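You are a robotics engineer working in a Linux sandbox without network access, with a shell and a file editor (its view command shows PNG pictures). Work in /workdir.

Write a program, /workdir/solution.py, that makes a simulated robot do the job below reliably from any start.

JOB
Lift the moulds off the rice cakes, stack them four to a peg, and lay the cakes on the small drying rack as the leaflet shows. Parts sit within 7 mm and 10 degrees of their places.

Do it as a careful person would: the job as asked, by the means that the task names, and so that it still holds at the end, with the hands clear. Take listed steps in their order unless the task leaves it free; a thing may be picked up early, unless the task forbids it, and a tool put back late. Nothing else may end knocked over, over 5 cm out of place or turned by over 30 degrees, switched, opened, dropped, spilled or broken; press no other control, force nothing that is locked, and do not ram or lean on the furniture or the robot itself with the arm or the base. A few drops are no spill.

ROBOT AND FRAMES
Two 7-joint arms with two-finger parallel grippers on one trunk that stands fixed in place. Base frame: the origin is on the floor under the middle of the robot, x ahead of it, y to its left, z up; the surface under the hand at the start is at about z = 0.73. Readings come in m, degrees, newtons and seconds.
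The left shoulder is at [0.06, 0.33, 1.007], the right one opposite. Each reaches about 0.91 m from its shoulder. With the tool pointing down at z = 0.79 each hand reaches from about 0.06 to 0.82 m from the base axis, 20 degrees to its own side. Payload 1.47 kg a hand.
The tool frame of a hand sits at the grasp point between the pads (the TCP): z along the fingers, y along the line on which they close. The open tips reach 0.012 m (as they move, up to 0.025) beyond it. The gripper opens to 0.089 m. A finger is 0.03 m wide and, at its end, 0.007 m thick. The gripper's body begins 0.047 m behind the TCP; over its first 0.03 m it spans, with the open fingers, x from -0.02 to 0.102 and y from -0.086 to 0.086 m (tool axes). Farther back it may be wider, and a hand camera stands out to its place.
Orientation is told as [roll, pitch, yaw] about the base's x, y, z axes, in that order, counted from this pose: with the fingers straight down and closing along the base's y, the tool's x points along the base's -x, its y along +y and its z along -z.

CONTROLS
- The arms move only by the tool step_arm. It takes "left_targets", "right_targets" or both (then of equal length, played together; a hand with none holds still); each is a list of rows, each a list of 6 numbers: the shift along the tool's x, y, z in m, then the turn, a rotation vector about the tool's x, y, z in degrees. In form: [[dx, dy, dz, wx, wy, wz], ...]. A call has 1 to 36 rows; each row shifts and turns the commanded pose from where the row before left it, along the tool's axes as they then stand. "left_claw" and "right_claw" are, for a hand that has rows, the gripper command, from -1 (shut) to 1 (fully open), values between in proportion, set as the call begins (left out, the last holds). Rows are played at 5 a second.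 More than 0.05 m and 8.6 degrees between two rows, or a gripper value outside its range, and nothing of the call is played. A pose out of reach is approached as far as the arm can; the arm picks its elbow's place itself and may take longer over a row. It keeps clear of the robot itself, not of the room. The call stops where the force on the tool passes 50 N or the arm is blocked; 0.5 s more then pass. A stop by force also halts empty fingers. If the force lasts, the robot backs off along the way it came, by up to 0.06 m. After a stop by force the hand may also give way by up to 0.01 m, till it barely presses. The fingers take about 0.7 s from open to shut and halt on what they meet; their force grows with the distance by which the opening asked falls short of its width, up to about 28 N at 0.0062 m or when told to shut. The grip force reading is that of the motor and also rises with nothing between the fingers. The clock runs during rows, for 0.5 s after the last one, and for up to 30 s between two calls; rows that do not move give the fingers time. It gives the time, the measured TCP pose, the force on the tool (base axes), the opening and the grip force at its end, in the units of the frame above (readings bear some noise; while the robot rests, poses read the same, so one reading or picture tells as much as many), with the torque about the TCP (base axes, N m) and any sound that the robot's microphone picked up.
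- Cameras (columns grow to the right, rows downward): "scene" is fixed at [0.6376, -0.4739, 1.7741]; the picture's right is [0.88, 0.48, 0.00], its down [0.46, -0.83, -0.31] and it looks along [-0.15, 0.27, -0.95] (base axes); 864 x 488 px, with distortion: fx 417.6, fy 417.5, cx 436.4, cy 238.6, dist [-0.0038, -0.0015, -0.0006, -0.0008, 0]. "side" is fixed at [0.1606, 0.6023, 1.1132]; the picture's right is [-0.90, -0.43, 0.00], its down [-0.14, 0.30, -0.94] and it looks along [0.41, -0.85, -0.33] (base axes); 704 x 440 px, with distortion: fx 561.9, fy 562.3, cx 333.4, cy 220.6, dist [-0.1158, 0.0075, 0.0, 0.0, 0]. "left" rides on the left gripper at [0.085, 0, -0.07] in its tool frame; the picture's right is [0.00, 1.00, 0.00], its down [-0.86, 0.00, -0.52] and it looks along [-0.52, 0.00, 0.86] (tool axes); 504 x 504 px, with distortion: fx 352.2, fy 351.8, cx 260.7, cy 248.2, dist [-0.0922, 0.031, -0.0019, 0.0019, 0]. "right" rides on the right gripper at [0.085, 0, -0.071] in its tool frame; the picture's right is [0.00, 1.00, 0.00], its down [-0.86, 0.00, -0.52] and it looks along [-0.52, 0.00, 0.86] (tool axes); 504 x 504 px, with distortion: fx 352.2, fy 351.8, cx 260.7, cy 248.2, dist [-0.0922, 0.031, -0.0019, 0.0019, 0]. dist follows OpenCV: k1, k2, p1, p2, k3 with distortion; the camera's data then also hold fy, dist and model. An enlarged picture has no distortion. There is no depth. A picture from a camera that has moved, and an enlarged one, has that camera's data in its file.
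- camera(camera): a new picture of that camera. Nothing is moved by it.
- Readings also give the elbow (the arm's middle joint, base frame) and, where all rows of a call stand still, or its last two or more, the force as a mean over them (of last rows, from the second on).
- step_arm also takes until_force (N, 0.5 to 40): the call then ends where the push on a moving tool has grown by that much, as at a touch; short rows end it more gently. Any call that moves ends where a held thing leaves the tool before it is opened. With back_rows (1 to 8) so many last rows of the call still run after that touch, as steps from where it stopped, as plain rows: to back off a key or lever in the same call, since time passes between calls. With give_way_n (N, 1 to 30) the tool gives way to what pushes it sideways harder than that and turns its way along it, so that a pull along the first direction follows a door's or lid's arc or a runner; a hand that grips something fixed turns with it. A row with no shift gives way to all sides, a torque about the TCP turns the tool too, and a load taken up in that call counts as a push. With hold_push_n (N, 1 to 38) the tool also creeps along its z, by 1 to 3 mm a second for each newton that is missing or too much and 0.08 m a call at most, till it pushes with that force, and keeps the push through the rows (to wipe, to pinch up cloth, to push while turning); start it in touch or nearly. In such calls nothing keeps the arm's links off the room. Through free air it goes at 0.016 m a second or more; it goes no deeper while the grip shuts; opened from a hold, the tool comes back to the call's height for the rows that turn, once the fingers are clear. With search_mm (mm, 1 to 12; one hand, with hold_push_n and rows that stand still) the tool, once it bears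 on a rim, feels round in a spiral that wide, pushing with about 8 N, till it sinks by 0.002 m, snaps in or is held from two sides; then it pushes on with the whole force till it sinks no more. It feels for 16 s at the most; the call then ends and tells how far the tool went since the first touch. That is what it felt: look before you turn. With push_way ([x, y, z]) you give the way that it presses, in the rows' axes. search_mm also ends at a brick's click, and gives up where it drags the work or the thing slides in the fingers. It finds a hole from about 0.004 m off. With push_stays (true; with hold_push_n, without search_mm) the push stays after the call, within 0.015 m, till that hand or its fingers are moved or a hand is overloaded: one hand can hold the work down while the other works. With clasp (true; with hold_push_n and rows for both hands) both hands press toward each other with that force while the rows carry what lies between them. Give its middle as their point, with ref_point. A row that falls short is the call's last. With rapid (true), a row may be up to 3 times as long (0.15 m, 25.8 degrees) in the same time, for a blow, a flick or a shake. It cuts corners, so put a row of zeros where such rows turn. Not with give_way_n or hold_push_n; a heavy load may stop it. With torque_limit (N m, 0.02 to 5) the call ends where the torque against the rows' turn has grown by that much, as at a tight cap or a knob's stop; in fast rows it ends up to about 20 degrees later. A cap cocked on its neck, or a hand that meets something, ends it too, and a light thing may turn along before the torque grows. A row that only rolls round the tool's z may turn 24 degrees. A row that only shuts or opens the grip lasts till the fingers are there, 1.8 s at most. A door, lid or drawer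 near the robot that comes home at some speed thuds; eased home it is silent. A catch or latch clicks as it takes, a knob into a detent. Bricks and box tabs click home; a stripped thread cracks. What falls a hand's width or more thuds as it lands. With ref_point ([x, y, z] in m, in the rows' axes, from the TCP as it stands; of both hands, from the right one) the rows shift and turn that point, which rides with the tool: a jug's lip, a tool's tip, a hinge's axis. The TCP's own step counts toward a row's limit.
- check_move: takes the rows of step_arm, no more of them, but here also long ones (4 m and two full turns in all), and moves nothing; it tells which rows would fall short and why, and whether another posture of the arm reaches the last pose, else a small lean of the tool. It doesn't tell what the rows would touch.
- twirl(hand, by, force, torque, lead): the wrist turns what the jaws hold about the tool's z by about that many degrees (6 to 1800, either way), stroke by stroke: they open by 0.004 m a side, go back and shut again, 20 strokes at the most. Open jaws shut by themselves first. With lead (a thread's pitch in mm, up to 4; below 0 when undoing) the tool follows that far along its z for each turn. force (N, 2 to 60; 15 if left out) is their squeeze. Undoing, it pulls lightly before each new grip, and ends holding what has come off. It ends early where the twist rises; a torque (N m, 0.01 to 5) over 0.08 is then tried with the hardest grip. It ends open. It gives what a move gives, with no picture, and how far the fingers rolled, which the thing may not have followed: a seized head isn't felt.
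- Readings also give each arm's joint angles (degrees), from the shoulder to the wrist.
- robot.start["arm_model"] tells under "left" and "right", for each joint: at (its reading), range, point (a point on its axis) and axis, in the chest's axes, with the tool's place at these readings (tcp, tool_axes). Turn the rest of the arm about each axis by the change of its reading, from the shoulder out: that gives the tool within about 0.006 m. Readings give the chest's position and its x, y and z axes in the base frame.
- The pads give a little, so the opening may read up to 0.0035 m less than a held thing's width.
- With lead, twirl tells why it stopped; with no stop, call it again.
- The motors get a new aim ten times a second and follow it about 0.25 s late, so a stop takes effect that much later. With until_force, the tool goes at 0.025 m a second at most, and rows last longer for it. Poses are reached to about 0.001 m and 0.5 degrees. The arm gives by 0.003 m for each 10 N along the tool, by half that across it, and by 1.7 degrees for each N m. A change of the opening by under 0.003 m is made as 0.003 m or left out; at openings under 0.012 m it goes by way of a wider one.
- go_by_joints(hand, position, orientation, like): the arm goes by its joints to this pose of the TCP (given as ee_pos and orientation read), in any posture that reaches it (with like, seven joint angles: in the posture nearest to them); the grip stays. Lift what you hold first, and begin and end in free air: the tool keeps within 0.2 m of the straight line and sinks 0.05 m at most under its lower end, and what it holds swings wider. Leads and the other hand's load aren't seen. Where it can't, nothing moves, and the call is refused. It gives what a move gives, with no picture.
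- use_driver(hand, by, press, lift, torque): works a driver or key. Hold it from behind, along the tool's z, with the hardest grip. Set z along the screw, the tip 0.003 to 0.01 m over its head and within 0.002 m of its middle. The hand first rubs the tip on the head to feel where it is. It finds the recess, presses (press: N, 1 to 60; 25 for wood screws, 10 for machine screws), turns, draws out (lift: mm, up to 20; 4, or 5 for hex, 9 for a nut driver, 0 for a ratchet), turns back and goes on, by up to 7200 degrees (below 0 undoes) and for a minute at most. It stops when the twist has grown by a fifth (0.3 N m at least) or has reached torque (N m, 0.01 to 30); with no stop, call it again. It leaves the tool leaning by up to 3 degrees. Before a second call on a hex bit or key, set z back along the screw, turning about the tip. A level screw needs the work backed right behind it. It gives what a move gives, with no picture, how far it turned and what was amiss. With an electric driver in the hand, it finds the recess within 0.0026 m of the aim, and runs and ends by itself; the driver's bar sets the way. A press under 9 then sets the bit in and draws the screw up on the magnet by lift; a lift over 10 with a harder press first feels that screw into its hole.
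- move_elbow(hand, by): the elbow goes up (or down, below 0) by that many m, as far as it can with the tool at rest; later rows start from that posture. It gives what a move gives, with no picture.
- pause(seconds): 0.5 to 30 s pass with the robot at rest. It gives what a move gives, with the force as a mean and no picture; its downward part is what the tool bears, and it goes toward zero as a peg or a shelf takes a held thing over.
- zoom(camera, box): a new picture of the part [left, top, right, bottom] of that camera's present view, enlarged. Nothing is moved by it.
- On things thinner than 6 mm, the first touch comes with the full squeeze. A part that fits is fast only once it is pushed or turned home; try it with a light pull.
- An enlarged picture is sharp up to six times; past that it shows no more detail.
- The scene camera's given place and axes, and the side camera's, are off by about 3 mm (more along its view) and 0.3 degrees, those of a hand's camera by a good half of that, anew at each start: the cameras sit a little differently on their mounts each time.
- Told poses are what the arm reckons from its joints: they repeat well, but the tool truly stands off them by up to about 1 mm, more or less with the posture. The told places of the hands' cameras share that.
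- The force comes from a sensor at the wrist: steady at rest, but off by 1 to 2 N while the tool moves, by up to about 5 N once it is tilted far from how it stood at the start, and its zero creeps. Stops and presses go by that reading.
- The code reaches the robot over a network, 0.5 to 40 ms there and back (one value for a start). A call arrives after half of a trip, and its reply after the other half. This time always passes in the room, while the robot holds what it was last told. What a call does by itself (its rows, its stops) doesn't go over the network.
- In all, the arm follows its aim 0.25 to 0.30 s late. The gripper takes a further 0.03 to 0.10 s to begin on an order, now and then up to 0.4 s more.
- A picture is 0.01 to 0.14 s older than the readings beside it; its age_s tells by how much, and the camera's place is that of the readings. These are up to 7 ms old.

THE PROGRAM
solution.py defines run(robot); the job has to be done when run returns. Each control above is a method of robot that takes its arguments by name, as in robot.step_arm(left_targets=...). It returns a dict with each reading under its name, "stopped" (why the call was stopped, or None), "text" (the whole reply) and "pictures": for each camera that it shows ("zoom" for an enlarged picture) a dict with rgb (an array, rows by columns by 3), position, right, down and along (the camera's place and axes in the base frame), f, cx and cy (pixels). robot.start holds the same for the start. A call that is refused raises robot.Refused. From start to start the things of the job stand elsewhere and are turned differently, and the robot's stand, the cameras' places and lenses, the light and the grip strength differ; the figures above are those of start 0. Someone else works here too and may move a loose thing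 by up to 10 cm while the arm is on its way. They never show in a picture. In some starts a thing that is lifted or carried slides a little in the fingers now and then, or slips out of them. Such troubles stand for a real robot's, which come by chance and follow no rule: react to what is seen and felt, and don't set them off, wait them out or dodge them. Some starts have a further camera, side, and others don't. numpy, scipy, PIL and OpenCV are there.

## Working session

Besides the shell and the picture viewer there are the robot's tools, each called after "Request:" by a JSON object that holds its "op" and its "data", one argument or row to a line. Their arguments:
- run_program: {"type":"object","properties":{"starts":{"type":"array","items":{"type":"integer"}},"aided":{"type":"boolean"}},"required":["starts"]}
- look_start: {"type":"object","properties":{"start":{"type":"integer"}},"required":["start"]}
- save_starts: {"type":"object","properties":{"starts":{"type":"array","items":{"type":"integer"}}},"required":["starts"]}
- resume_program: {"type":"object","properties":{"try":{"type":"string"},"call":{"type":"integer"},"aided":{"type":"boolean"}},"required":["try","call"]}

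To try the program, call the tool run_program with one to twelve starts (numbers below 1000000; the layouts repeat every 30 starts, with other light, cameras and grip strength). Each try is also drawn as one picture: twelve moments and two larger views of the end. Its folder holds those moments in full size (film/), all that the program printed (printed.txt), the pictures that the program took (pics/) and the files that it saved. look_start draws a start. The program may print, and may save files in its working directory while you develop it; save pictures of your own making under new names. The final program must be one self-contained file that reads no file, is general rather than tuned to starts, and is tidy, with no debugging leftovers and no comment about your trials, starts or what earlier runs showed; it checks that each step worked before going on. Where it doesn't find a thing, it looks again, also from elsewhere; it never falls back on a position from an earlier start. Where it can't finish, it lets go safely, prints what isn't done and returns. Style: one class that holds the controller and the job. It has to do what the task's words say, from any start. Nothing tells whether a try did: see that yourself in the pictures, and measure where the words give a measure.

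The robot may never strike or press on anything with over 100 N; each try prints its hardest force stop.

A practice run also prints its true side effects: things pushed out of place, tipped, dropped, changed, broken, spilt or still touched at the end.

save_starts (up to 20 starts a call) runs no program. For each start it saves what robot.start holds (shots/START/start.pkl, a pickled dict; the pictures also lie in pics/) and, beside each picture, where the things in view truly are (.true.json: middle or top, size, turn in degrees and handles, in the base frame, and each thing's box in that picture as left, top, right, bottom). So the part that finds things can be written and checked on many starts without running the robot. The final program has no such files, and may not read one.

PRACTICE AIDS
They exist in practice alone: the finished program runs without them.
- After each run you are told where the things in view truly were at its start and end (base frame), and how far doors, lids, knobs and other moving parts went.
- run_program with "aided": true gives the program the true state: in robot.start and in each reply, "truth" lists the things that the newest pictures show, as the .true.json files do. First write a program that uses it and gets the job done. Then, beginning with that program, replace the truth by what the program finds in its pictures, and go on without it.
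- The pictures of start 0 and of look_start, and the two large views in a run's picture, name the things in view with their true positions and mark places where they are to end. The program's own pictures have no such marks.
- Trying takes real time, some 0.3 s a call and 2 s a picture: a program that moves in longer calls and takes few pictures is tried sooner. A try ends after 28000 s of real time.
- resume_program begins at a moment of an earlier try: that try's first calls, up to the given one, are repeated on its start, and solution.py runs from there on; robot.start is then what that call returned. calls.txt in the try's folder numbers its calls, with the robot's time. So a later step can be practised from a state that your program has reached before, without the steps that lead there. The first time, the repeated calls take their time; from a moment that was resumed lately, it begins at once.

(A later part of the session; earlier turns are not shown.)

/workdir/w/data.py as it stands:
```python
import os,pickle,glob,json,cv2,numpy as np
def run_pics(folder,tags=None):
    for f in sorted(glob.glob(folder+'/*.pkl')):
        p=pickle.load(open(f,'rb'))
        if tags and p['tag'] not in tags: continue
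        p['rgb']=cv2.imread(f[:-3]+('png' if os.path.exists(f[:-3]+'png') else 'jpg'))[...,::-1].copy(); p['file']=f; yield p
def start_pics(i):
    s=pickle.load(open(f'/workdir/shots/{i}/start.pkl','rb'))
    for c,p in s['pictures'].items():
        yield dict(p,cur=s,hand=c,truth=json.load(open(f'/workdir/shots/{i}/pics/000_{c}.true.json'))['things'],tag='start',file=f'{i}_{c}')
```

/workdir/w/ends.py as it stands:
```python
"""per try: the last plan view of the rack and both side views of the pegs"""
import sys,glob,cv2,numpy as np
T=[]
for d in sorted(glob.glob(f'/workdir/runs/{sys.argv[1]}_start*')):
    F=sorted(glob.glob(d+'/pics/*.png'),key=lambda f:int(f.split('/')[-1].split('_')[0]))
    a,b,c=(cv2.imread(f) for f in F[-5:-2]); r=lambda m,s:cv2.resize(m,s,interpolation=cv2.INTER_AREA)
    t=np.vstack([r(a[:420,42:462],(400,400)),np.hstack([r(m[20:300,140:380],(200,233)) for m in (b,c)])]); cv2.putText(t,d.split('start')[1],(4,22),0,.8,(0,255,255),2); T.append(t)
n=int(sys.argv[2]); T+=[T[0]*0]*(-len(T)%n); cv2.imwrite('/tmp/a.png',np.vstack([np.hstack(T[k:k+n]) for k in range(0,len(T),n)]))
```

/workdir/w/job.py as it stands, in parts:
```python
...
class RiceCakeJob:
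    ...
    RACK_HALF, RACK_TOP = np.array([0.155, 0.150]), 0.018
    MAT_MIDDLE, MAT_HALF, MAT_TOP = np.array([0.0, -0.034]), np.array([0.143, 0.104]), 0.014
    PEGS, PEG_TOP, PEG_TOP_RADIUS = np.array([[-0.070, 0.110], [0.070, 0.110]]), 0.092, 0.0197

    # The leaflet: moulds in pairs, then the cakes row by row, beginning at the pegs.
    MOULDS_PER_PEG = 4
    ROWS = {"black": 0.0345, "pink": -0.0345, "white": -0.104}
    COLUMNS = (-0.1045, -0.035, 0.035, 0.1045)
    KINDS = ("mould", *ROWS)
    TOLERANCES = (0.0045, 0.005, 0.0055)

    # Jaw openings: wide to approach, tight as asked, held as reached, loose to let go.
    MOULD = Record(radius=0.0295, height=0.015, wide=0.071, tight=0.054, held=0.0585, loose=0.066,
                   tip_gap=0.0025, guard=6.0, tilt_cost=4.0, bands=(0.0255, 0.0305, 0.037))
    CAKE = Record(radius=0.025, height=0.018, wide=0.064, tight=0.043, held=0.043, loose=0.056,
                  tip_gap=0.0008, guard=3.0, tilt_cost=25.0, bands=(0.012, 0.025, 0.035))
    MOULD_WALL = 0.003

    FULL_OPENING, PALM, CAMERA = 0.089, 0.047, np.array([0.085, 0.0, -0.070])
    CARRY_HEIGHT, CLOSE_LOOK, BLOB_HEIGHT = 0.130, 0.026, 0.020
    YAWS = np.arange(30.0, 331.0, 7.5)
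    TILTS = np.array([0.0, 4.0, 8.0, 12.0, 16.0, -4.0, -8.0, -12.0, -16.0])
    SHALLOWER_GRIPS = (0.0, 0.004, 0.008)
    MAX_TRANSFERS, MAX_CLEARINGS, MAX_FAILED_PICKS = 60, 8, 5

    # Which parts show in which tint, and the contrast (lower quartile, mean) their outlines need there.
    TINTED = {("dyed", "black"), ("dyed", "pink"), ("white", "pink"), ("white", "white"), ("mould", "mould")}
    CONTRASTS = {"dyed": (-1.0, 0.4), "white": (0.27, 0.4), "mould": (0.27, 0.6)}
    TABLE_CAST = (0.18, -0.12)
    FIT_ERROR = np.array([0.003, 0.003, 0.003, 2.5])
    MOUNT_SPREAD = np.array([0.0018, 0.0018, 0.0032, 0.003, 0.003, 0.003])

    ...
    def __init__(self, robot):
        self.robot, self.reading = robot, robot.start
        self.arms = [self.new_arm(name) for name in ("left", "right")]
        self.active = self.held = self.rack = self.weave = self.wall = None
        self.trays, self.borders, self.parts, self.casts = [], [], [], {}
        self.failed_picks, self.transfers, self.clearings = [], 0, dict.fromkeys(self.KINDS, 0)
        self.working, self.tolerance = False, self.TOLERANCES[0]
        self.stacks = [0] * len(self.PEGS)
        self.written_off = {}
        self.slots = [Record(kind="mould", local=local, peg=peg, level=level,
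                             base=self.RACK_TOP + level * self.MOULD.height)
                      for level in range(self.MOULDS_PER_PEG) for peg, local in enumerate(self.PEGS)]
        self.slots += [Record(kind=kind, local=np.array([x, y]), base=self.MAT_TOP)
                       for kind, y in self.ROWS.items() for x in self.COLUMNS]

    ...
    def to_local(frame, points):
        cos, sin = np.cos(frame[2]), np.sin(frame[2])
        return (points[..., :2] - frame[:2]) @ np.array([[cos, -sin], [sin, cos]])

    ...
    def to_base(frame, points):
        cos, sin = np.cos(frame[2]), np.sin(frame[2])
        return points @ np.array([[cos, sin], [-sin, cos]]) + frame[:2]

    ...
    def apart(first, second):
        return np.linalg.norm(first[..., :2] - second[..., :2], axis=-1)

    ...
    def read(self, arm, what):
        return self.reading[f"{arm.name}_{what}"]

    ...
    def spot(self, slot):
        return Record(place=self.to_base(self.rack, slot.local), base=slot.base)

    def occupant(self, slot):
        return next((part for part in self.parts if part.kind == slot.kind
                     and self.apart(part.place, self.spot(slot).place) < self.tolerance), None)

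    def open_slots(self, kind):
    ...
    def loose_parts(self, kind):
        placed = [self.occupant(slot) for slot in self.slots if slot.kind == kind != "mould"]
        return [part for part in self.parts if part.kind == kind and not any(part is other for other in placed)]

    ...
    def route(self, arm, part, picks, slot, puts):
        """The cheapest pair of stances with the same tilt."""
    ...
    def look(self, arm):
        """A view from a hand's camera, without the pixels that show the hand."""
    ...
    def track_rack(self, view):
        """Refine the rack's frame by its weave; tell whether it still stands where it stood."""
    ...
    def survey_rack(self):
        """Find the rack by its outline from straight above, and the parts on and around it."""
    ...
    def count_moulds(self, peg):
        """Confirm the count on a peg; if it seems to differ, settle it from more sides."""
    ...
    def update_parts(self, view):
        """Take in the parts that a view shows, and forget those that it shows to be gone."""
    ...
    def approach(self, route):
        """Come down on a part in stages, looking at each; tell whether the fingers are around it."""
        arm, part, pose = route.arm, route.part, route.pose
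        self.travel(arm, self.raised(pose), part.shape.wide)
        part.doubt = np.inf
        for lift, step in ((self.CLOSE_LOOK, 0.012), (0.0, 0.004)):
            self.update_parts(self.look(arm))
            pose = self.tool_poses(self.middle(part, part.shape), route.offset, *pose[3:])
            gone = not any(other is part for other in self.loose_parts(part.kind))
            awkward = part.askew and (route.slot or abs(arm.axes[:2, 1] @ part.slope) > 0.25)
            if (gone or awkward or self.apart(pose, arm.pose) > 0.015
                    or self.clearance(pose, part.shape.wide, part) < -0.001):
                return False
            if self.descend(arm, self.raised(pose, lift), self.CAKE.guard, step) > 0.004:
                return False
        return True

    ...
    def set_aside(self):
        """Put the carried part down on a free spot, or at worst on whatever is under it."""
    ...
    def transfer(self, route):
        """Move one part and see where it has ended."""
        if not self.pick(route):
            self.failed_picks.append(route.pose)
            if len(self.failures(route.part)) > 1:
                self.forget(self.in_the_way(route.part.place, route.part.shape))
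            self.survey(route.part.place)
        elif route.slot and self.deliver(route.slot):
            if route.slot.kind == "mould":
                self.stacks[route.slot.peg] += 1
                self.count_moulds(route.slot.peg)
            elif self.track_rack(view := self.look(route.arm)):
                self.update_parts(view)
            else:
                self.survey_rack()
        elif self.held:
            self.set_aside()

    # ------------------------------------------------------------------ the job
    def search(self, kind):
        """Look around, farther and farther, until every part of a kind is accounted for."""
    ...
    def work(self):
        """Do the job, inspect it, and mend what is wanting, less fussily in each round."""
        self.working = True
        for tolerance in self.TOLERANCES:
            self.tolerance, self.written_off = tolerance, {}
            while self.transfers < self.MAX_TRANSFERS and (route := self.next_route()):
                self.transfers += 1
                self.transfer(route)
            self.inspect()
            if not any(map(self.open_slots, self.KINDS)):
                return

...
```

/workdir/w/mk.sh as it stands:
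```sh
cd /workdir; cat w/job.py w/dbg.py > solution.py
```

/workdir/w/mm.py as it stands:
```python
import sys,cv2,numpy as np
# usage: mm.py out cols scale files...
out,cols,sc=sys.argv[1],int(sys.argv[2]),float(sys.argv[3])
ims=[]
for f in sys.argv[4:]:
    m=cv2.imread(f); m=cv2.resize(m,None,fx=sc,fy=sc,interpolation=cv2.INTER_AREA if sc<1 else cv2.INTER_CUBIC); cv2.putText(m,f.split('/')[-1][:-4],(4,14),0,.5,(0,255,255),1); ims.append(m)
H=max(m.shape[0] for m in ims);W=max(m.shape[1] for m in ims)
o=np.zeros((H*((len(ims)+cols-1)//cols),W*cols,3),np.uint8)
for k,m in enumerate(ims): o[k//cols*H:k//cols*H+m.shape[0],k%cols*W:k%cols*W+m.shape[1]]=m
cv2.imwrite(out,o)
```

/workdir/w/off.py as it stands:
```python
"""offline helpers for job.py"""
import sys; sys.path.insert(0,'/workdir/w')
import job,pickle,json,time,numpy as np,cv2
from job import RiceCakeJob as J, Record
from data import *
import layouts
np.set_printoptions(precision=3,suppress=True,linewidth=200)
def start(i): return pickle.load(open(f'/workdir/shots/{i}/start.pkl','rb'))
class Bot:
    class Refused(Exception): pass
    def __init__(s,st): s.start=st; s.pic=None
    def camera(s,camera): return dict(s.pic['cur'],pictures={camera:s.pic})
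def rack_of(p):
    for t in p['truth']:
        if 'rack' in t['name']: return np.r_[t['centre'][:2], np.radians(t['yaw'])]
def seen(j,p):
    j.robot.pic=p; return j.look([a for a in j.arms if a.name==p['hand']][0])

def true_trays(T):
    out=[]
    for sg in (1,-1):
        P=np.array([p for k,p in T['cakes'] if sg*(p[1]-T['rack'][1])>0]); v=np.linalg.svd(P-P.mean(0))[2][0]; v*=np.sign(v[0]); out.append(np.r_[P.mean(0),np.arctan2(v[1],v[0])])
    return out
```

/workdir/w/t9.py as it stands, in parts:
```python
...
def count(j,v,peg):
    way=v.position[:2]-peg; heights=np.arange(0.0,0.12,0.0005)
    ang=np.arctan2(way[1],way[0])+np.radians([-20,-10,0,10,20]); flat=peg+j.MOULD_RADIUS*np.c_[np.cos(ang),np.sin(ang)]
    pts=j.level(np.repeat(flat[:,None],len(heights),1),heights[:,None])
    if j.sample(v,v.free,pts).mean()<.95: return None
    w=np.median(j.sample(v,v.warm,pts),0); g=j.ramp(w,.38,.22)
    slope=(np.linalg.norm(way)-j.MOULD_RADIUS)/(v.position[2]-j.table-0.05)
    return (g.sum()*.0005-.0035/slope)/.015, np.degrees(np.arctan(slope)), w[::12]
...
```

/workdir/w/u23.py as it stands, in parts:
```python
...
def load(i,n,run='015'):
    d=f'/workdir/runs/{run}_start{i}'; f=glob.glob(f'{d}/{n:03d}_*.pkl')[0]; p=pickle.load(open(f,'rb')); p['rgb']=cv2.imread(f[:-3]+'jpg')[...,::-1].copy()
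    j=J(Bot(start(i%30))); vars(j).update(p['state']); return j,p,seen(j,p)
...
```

```bash
cd /workdir/w; cat > u41.py <<'E'
"""final inspection against the truth, and the cake's place in the hand by kind"""
from off import *
import glob,re
np.set_printoptions(precision=1)
num=lambda s:np.array([float(x) for x in re.findall(r'-?\d+\.?\d*',s)])
A=[];H={}
for d in sorted(glob.glob('/workdir/runs/01[45789]_start*')):
    L=open(d+'/log.txt').read().splitlines(); end=[l for l in L if l.startswith('END')]
    cur=None
    for l in L:
        if l.startswith('TRANSFER'): cur=(l.split()[1], 'ASKEW' in l, num(l.split('off')[1].split(']')[0])[0] if ' off ' in l else 0, abs(num(re.search(r'pose \[(.*?)\]',l)[1])[4]))
        elif cur and 'true-in-hand' in l and cur[0][:4] in l and not cur[1] and cur[3]<1: H.setdefault(cur[0],[]).append(num(re.search(r'\[(.*?)\]',l)[1])[0]-cur[2]); cur=None
    if not end: continue
    E=eval(end[0].split(' ',2)[2])
    if len(E)<12: continue
    F=sorted(glob.glob(d+'/*.pkl'))[-3:]; P=[pickle.load(open(f,'rb')) for f in F]; j=J(Bot(start(0))); j.rack=P[-1]['state']['rack']
    T={(t['name'],tuple(t['centre'])):t for p in P for t in p['truth']}.values(); rack=[np.r_[t['centre'][:2],np.radians(t['yaw'])] for t in T if 'rack' in t['name']]
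    if not rack: continue
    rack=rack[0]; D=[];K=[]
    for s,(k,e) in zip(j.slots[8:],E):
        seen_=j.to_base(j.rack,s.local+np.array(e)/1000); t=[np.array(t['centre'][:2]) for t in T if s.kind in t['name'] and j.apart(np.array(t['centre']),seen_)<.02]
        if t: tl=(j.to_local(rack,t[0])-s.local)*1000; D.append(tl-e); A.append((k,*e,*tl))
    D=np.array(D); print(d[14:],len(D),'true-seen mean',D.mean(0),'sd',D.std(0),'rack err',j.to_local(rack,j.rack[:2])*1000,round((np.degrees(j.rack[2]-rack[2])+180)%360-180,1))
for k in 'bpw':
    B=np.array([a[1:] for a in A if a[0]==k]); D=B[:,2:]-B[:,:2]; print(k,len(B),'true mean',B[:,2:].mean(0),'sd',B[:,2:].std(0),'true-seen',D.mean(0),D.std(0),'|d|',np.percentile(np.linalg.norm(D,axis=1),[50,90,99]),'|true|',np.percentile(np.linalg.norm(B[:,2:],axis=1),[50,90,99,100]))
for k,h in H.items(): print(k,len(h),'in hand x mean %.1f sd %.1f'%(np.mean(h),np.std(h)),np.percentile(h,[1,10,90,99]))
E
python u41.py
```

```text
014_start17 10 true-seen mean [0.6 0.3] sd [0.7 0.7] rack err [2.4 0.6] 0.1
014_start18 10 true-seen mean [-0.9  0.6] sd [0.6 0.5] rack err [-1.5  0.3] -0.0
014_start19 10 true-seen mean [-0.5  0.6] sd [0.7 0.6] rack err [0.4 1.1] -0.2
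014_start20 10 true-seen mean [-0.  -0.1] sd [0.6 0.4] rack err [ 1.1 -1.7] 0.0
014_start21 10 true-seen mean [0.5 0.6] sd [1.1 0.6] rack err [-1.8  1.1] 0.3
014_start23 10 true-seen mean [0.4 0.9] sd [1.1 0.9] rack err [0.8 0.3] -0.7
014_start24 10 true-seen mean [0.6 0.5] sd [1.2 1. ] rack err [-0.5  0.5] -0.5
015_start22 10 true-seen mean [-0.7  1. ] sd [0.8 0.6] rack err [-0.3 -0. ] -0.6
015_start28 10 true-seen mean [0.  0.5] sd [1.  0.4] rack err [-0.2  1.7] 0.1
015_start29 10 true-seen mean [0.  0.5] sd [0.7 1. ] rack err [0.3 1.2] -0.5
017_start25 10 true-seen mean [-0.3 -0.5] sd [0.7 0.4] rack err [ 0.5 -1. ] -0.2
017_start27 10 true-seen mean [-0.5  0.1] sd [0.7 1. ] rack err [ 1.4 -1. ] 0.2
017_start28 10 true-seen mean [0.1 0.6] sd [0.8 0.4] rack err [0.7 1.3] 0.2
017_start29 10 true-seen mean [0.2 0.6] sd [0.7 0.7] rack err [0.3 1.2] -0.5
017_start3 10 true-seen mean [0.7 1.1] sd [0.5 0.4] rack err [-0.2  0.9] 0.2
018_start10 10 true-seen mean [0.6 0.1] sd [1.1 0.8] rack err [-0.7  0. ] 0.7
018_start18 10 true-seen mean [-0.  1.] sd [0.5 0.3] rack err [-0.9  0.8] 0.0
018_start20 10 true-seen mean [-0.4  0.3] sd [0.6 0.5] rack err [ 0.5 -0.1] 0.1
018_start7 10 true-seen mean [0.8 0.9] sd [0.5 0.6] rack err [ 0.8 -0.1] 0.1
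019_start1 10 true-seen mean [1.2 0.7] sd [0.5 0.5] rack err [ 0.4 -1.3] 0.1
019_start12 10 true-seen mean [-0.1  0.1] sd [0.7 0.7] rack err [-0.  -0.8] -0.1
019_start15 10 true-seen mean [0.6 1.1] sd [0.6 0.9] rack err [-1.5  1.1] -0.3
019_start2 10 true-seen mean [0.7 0.4] sd [0.8 0.5] rack err [-1.   1.8] 0.5
019_start23 10 true-seen mean [-0.1  0.4] sd [0.7 1.2] rack err [-0.8 -0.4] -0.6
019_start4 10 true-seen mean [ 0.3 -0.1] sd [0.8 0.8] rack err [ 0.6 -0.8] 0.4
019_start5 10 true-seen mean [0.1 0.3] sd [0.9 0.9] rack err [-0.6  0.4] -0.2
019_start6 10 true-seen mean [-0.5 -0. ] sd [0.6 0.9] rack err [-0.2 -0.5] 0.2
b 81 true mean [0.2 0.3] sd [1.1 1.2] true-seen [0.1 0.6] [0.7 0.7] |d| [1.1 1.8 2.5] |true| [1.3 2.3 3.9 4.1]
p 81 true mean [-0.2  0.4] sd [1.1 1.3] true-seen [-0.1  0.2] [1.  0.8] |d| [1.2 1.9 2.3] |true| [1.4 2.5 4.2 4.6]
w 108 true mean [-0.   0.7] sd [1.1 1.4] true-seen [0.3 0.5] [0.9 0.8] |d| [1.3 2.1 2.5] |true| [1.6 3.1 4.6 4.7]
black 108 in hand x mean -0.1 sd 1.3 [-2.4 -1.8  1.3  3.3]
pink 118 in hand x mean 0.4 sd 1.2 [-1.8 -1.   1.8  3.9]
white 138 in hand x mean 0.6 sd 1.2 [-1.8 -0.8  2.1  3.8]
```

```bash
cd /workdir/w; python - <<'E'
s=open('job.py').read()
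def rep(a,b):
    global s
    assert s.count(a)==1,(s.count(a),a); s=s.replace(a,b)
rep('''    KINDS = ("mould", *ROWS)
    TOLERANCES = (0.0045, 0.005, 0.0055)
''','''    KINDS = ("mould", *ROWS)

    # How far off its slot a cake may seem after it has been laid there once, twice and more often.
    TOLERANCES = (0.0035, 0.0045, 0.0055)
''')
rep("    MAX_TRANSFERS, MAX_CLEARINGS, MAX_FAILED_PICKS = 60, 8, 5","    MAX_ROUNDS, MAX_TRANSFERS, MAX_CLEARINGS, MAX_FAILED_PICKS = 4, 60, 8, 5")
rep('''        self.working, self.tolerance = False, self.TOLERANCES[0]
        self.stacks = [0] * len(self.PEGS)
        self.written_off = {}
''','''        self.working, self.written_off = False, {}
        self.stacks = [0] * len(self.PEGS)
''')
rep("local=np.array([x, y]), base=self.MAT_TOP)","local=np.array([x, y]), base=self.MAT_TOP, tries=0)")
rep('''        return next((part for part in self.parts if part.kind == slot.kind
                     and self.apart(part.place, self.spot(slot).place) < self.tolerance), None)
''','''        tolerance = np.interp(slot.tries, (1, 2, 3), self.TOLERANCES)
        return next((part for part in self.parts
                     if part.kind == slot.kind and self.apart(part.place, self.spot(slot).place) < tolerance), None)
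''')
rep('''            if route.slot.kind == "mould":
                self.stacks[route.slot.peg] += 1
                self.count_moulds(route.slot.peg)
            elif self.track_rack(view := self.look(route.arm)):
                self.update_parts(view)
            else:
                self.survey_rack()
        elif self.held:
            self.set_aside()
''','''            self.confirm(route.arm, route.slot)
        elif self.held:
            self.set_aside()

    def confirm(self, arm, slot):
        """See whether the part that was just let go sits in its slot."""
        if slot.kind == "mould":
            self.stacks[slot.peg] += 1
            self.count_moulds(slot.peg)
            return
        slot.tries += 1
        if self.track_rack(view := self.look(arm)):
            self.update_parts(view)
        else:
            self.survey_rack()
''')
rep('''        """Do the job, inspect it, and mend what is wanting, less fussily in each round."""
        self.working = True
        for tolerance in self.TOLERANCES:
            self.tolerance, self.written_off = tolerance, {}
''','''        """Do the job, inspect it, and mend what is wanting."""
        self.working = True
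        for _ in range(self.MAX_ROUNDS):
            self.written_off = {}
''')
open('job.py','w').write(s)
e=open('ends.py').read().replace("m[20:300,140:380]","m[200:480,140:380]"); open('ends.py','w').write(e)
E
awk 'length>120' job.py; grep -n "tolerance" job.py; python u39.py; sed -i 's/^DROP, MAX_DROPS = .*/DROP, MAX_DROPS = 0.0, 5/' dbg.py; sh mk.sh; python ends.py 020 5
```

```text
372:        tolerance = np.interp(slot.tries, (1, 2, 3), self.TOLERANCES)
374:                     if part.kind == slot.kind and self.apart(part.place, self.spot(slot).place) < tolerance), None)
Not in place: 8 mould, 4 black, 4 pink, 4 white
('left', 'right', 'scene', 'side') 4 calls 1 s [0.36000062192450455, 0.24999986103437152, 1.0100002265847279] [0.3599996, -0.2500002000000001, 1.0100002]
Not in place: 8 mould, 4 black, 4 pink, 4 white
('left', 'right') 17 calls 4 s [0.4499997790826217, 0.45000035100148245, 1.0099998152604972] [0.3599996, -0.2500002000000001, 1.0100002]
```

View /tmp/a.png

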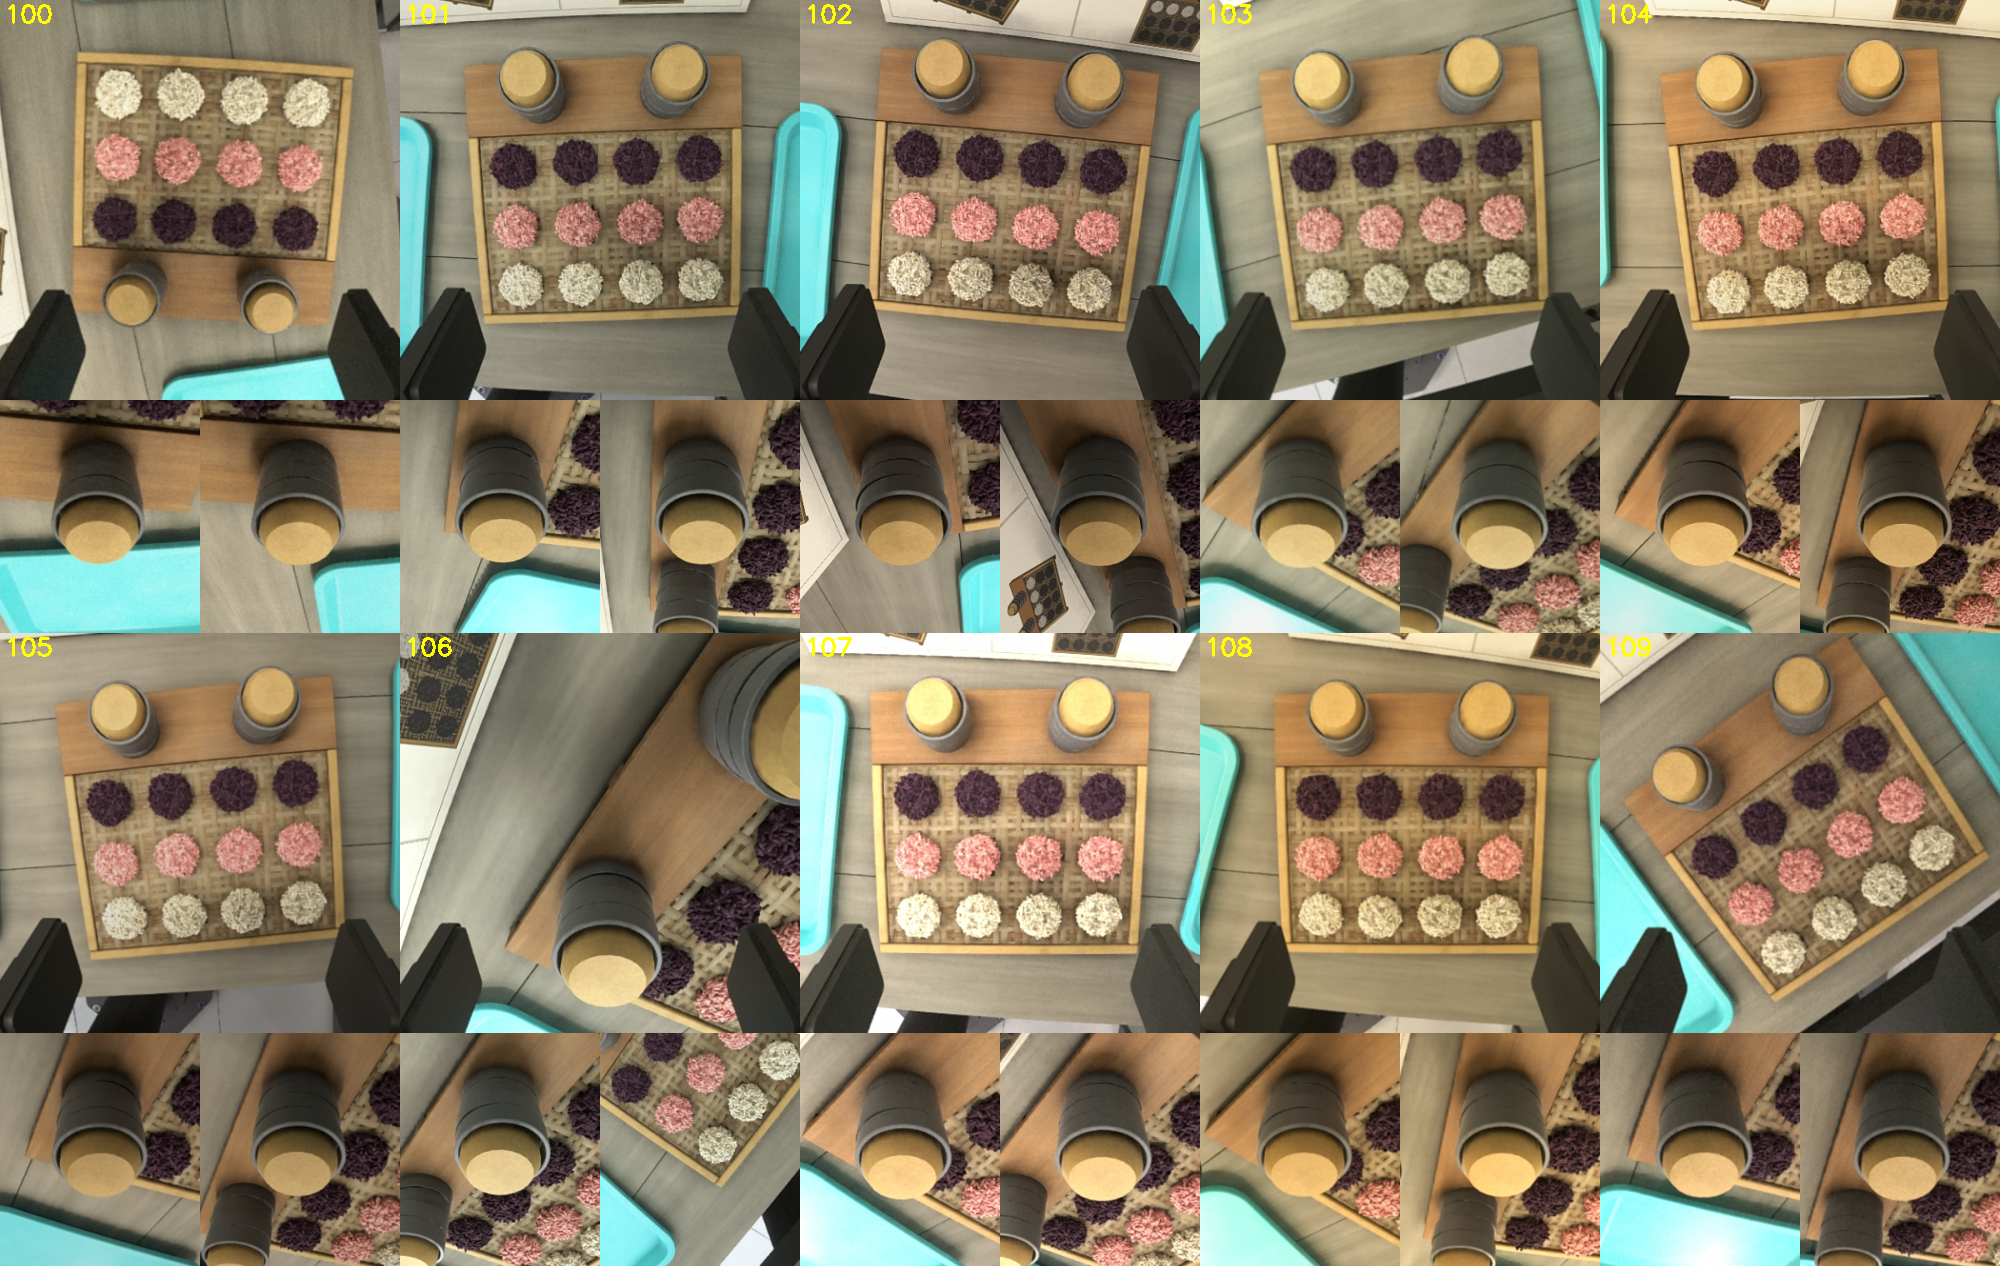

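```bash
cd /workdir/w; python - <<'E'
s=open('job.py').read()
a="            gone = not any(other is part for other in self.loose_parts(part.kind))\n"
assert s.count(a)==1; open('job.py','w').write(s.replace(a,"            gone = not any(other is part for other in self.parts)\n"))
E
sh mk.sh; cd ..; for d in runs/020_start10{5,6}; do tail -22 $d/calls.txt | tr '\n' ';'; echo; ls $d/pics/*.png | tail -7 | xargs -n1 basename | tr '\n' ' '; echo; done; python w/mm.py /tmp/a.png 7 0.55 $(ls runs/020_start106/pics/*.png | tail -7)
```

```text
399 697.7 s camera;400 701.9 s step_arm;401 701.9 s camera;402 704.8 s step_arm;403 706.1 s step_arm;404 707.1 s pause;405 708.9 s step_arm;406 710.2 s step_arm;407 710.2 s camera;408 711.7 s move_elbow;409 713.9 s step_arm;410 713.9 s camera;411 719.0 s step_arm;412 719.0 s camera;413 720.8 s move_elbow;414 722.5 s step_arm;415 722.5 s camera;416 725.8 s step_arm;417 725.8 s camera;418 728.3 s step_arm;419 728.4 s camera;420 732.0 s step_arm;
446_right.png 453_right.png 456_right.png 458_right.png 461_right.png 463_right.png 465_right.png 
401 698.1 s step_arm;402 698.1 s camera;403 701.0 s step_arm;404 702.1 s step_arm;405 703.1 s pause;406 704.9 s step_arm;407 706.2 s step_arm;408 706.2 s camera;409 709.2 s step_arm;410 709.2 s camera;411 714.0 s step_arm;412 714.0 s camera;413 716.4 s step_arm;414 716.4 s camera;415 719.1 s step_arm;416 719.1 s camera;417 722.9 s move_elbow;418 724.8 s step_arm;419 724.8 s camera;420 727.4 s step_arm;421 727.4 s camera;422 731.0 s step_arm;
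454_right.png 456_right.png 458_right.png 460_right.png 462_right.png 466_right.png 468_right.png 
```

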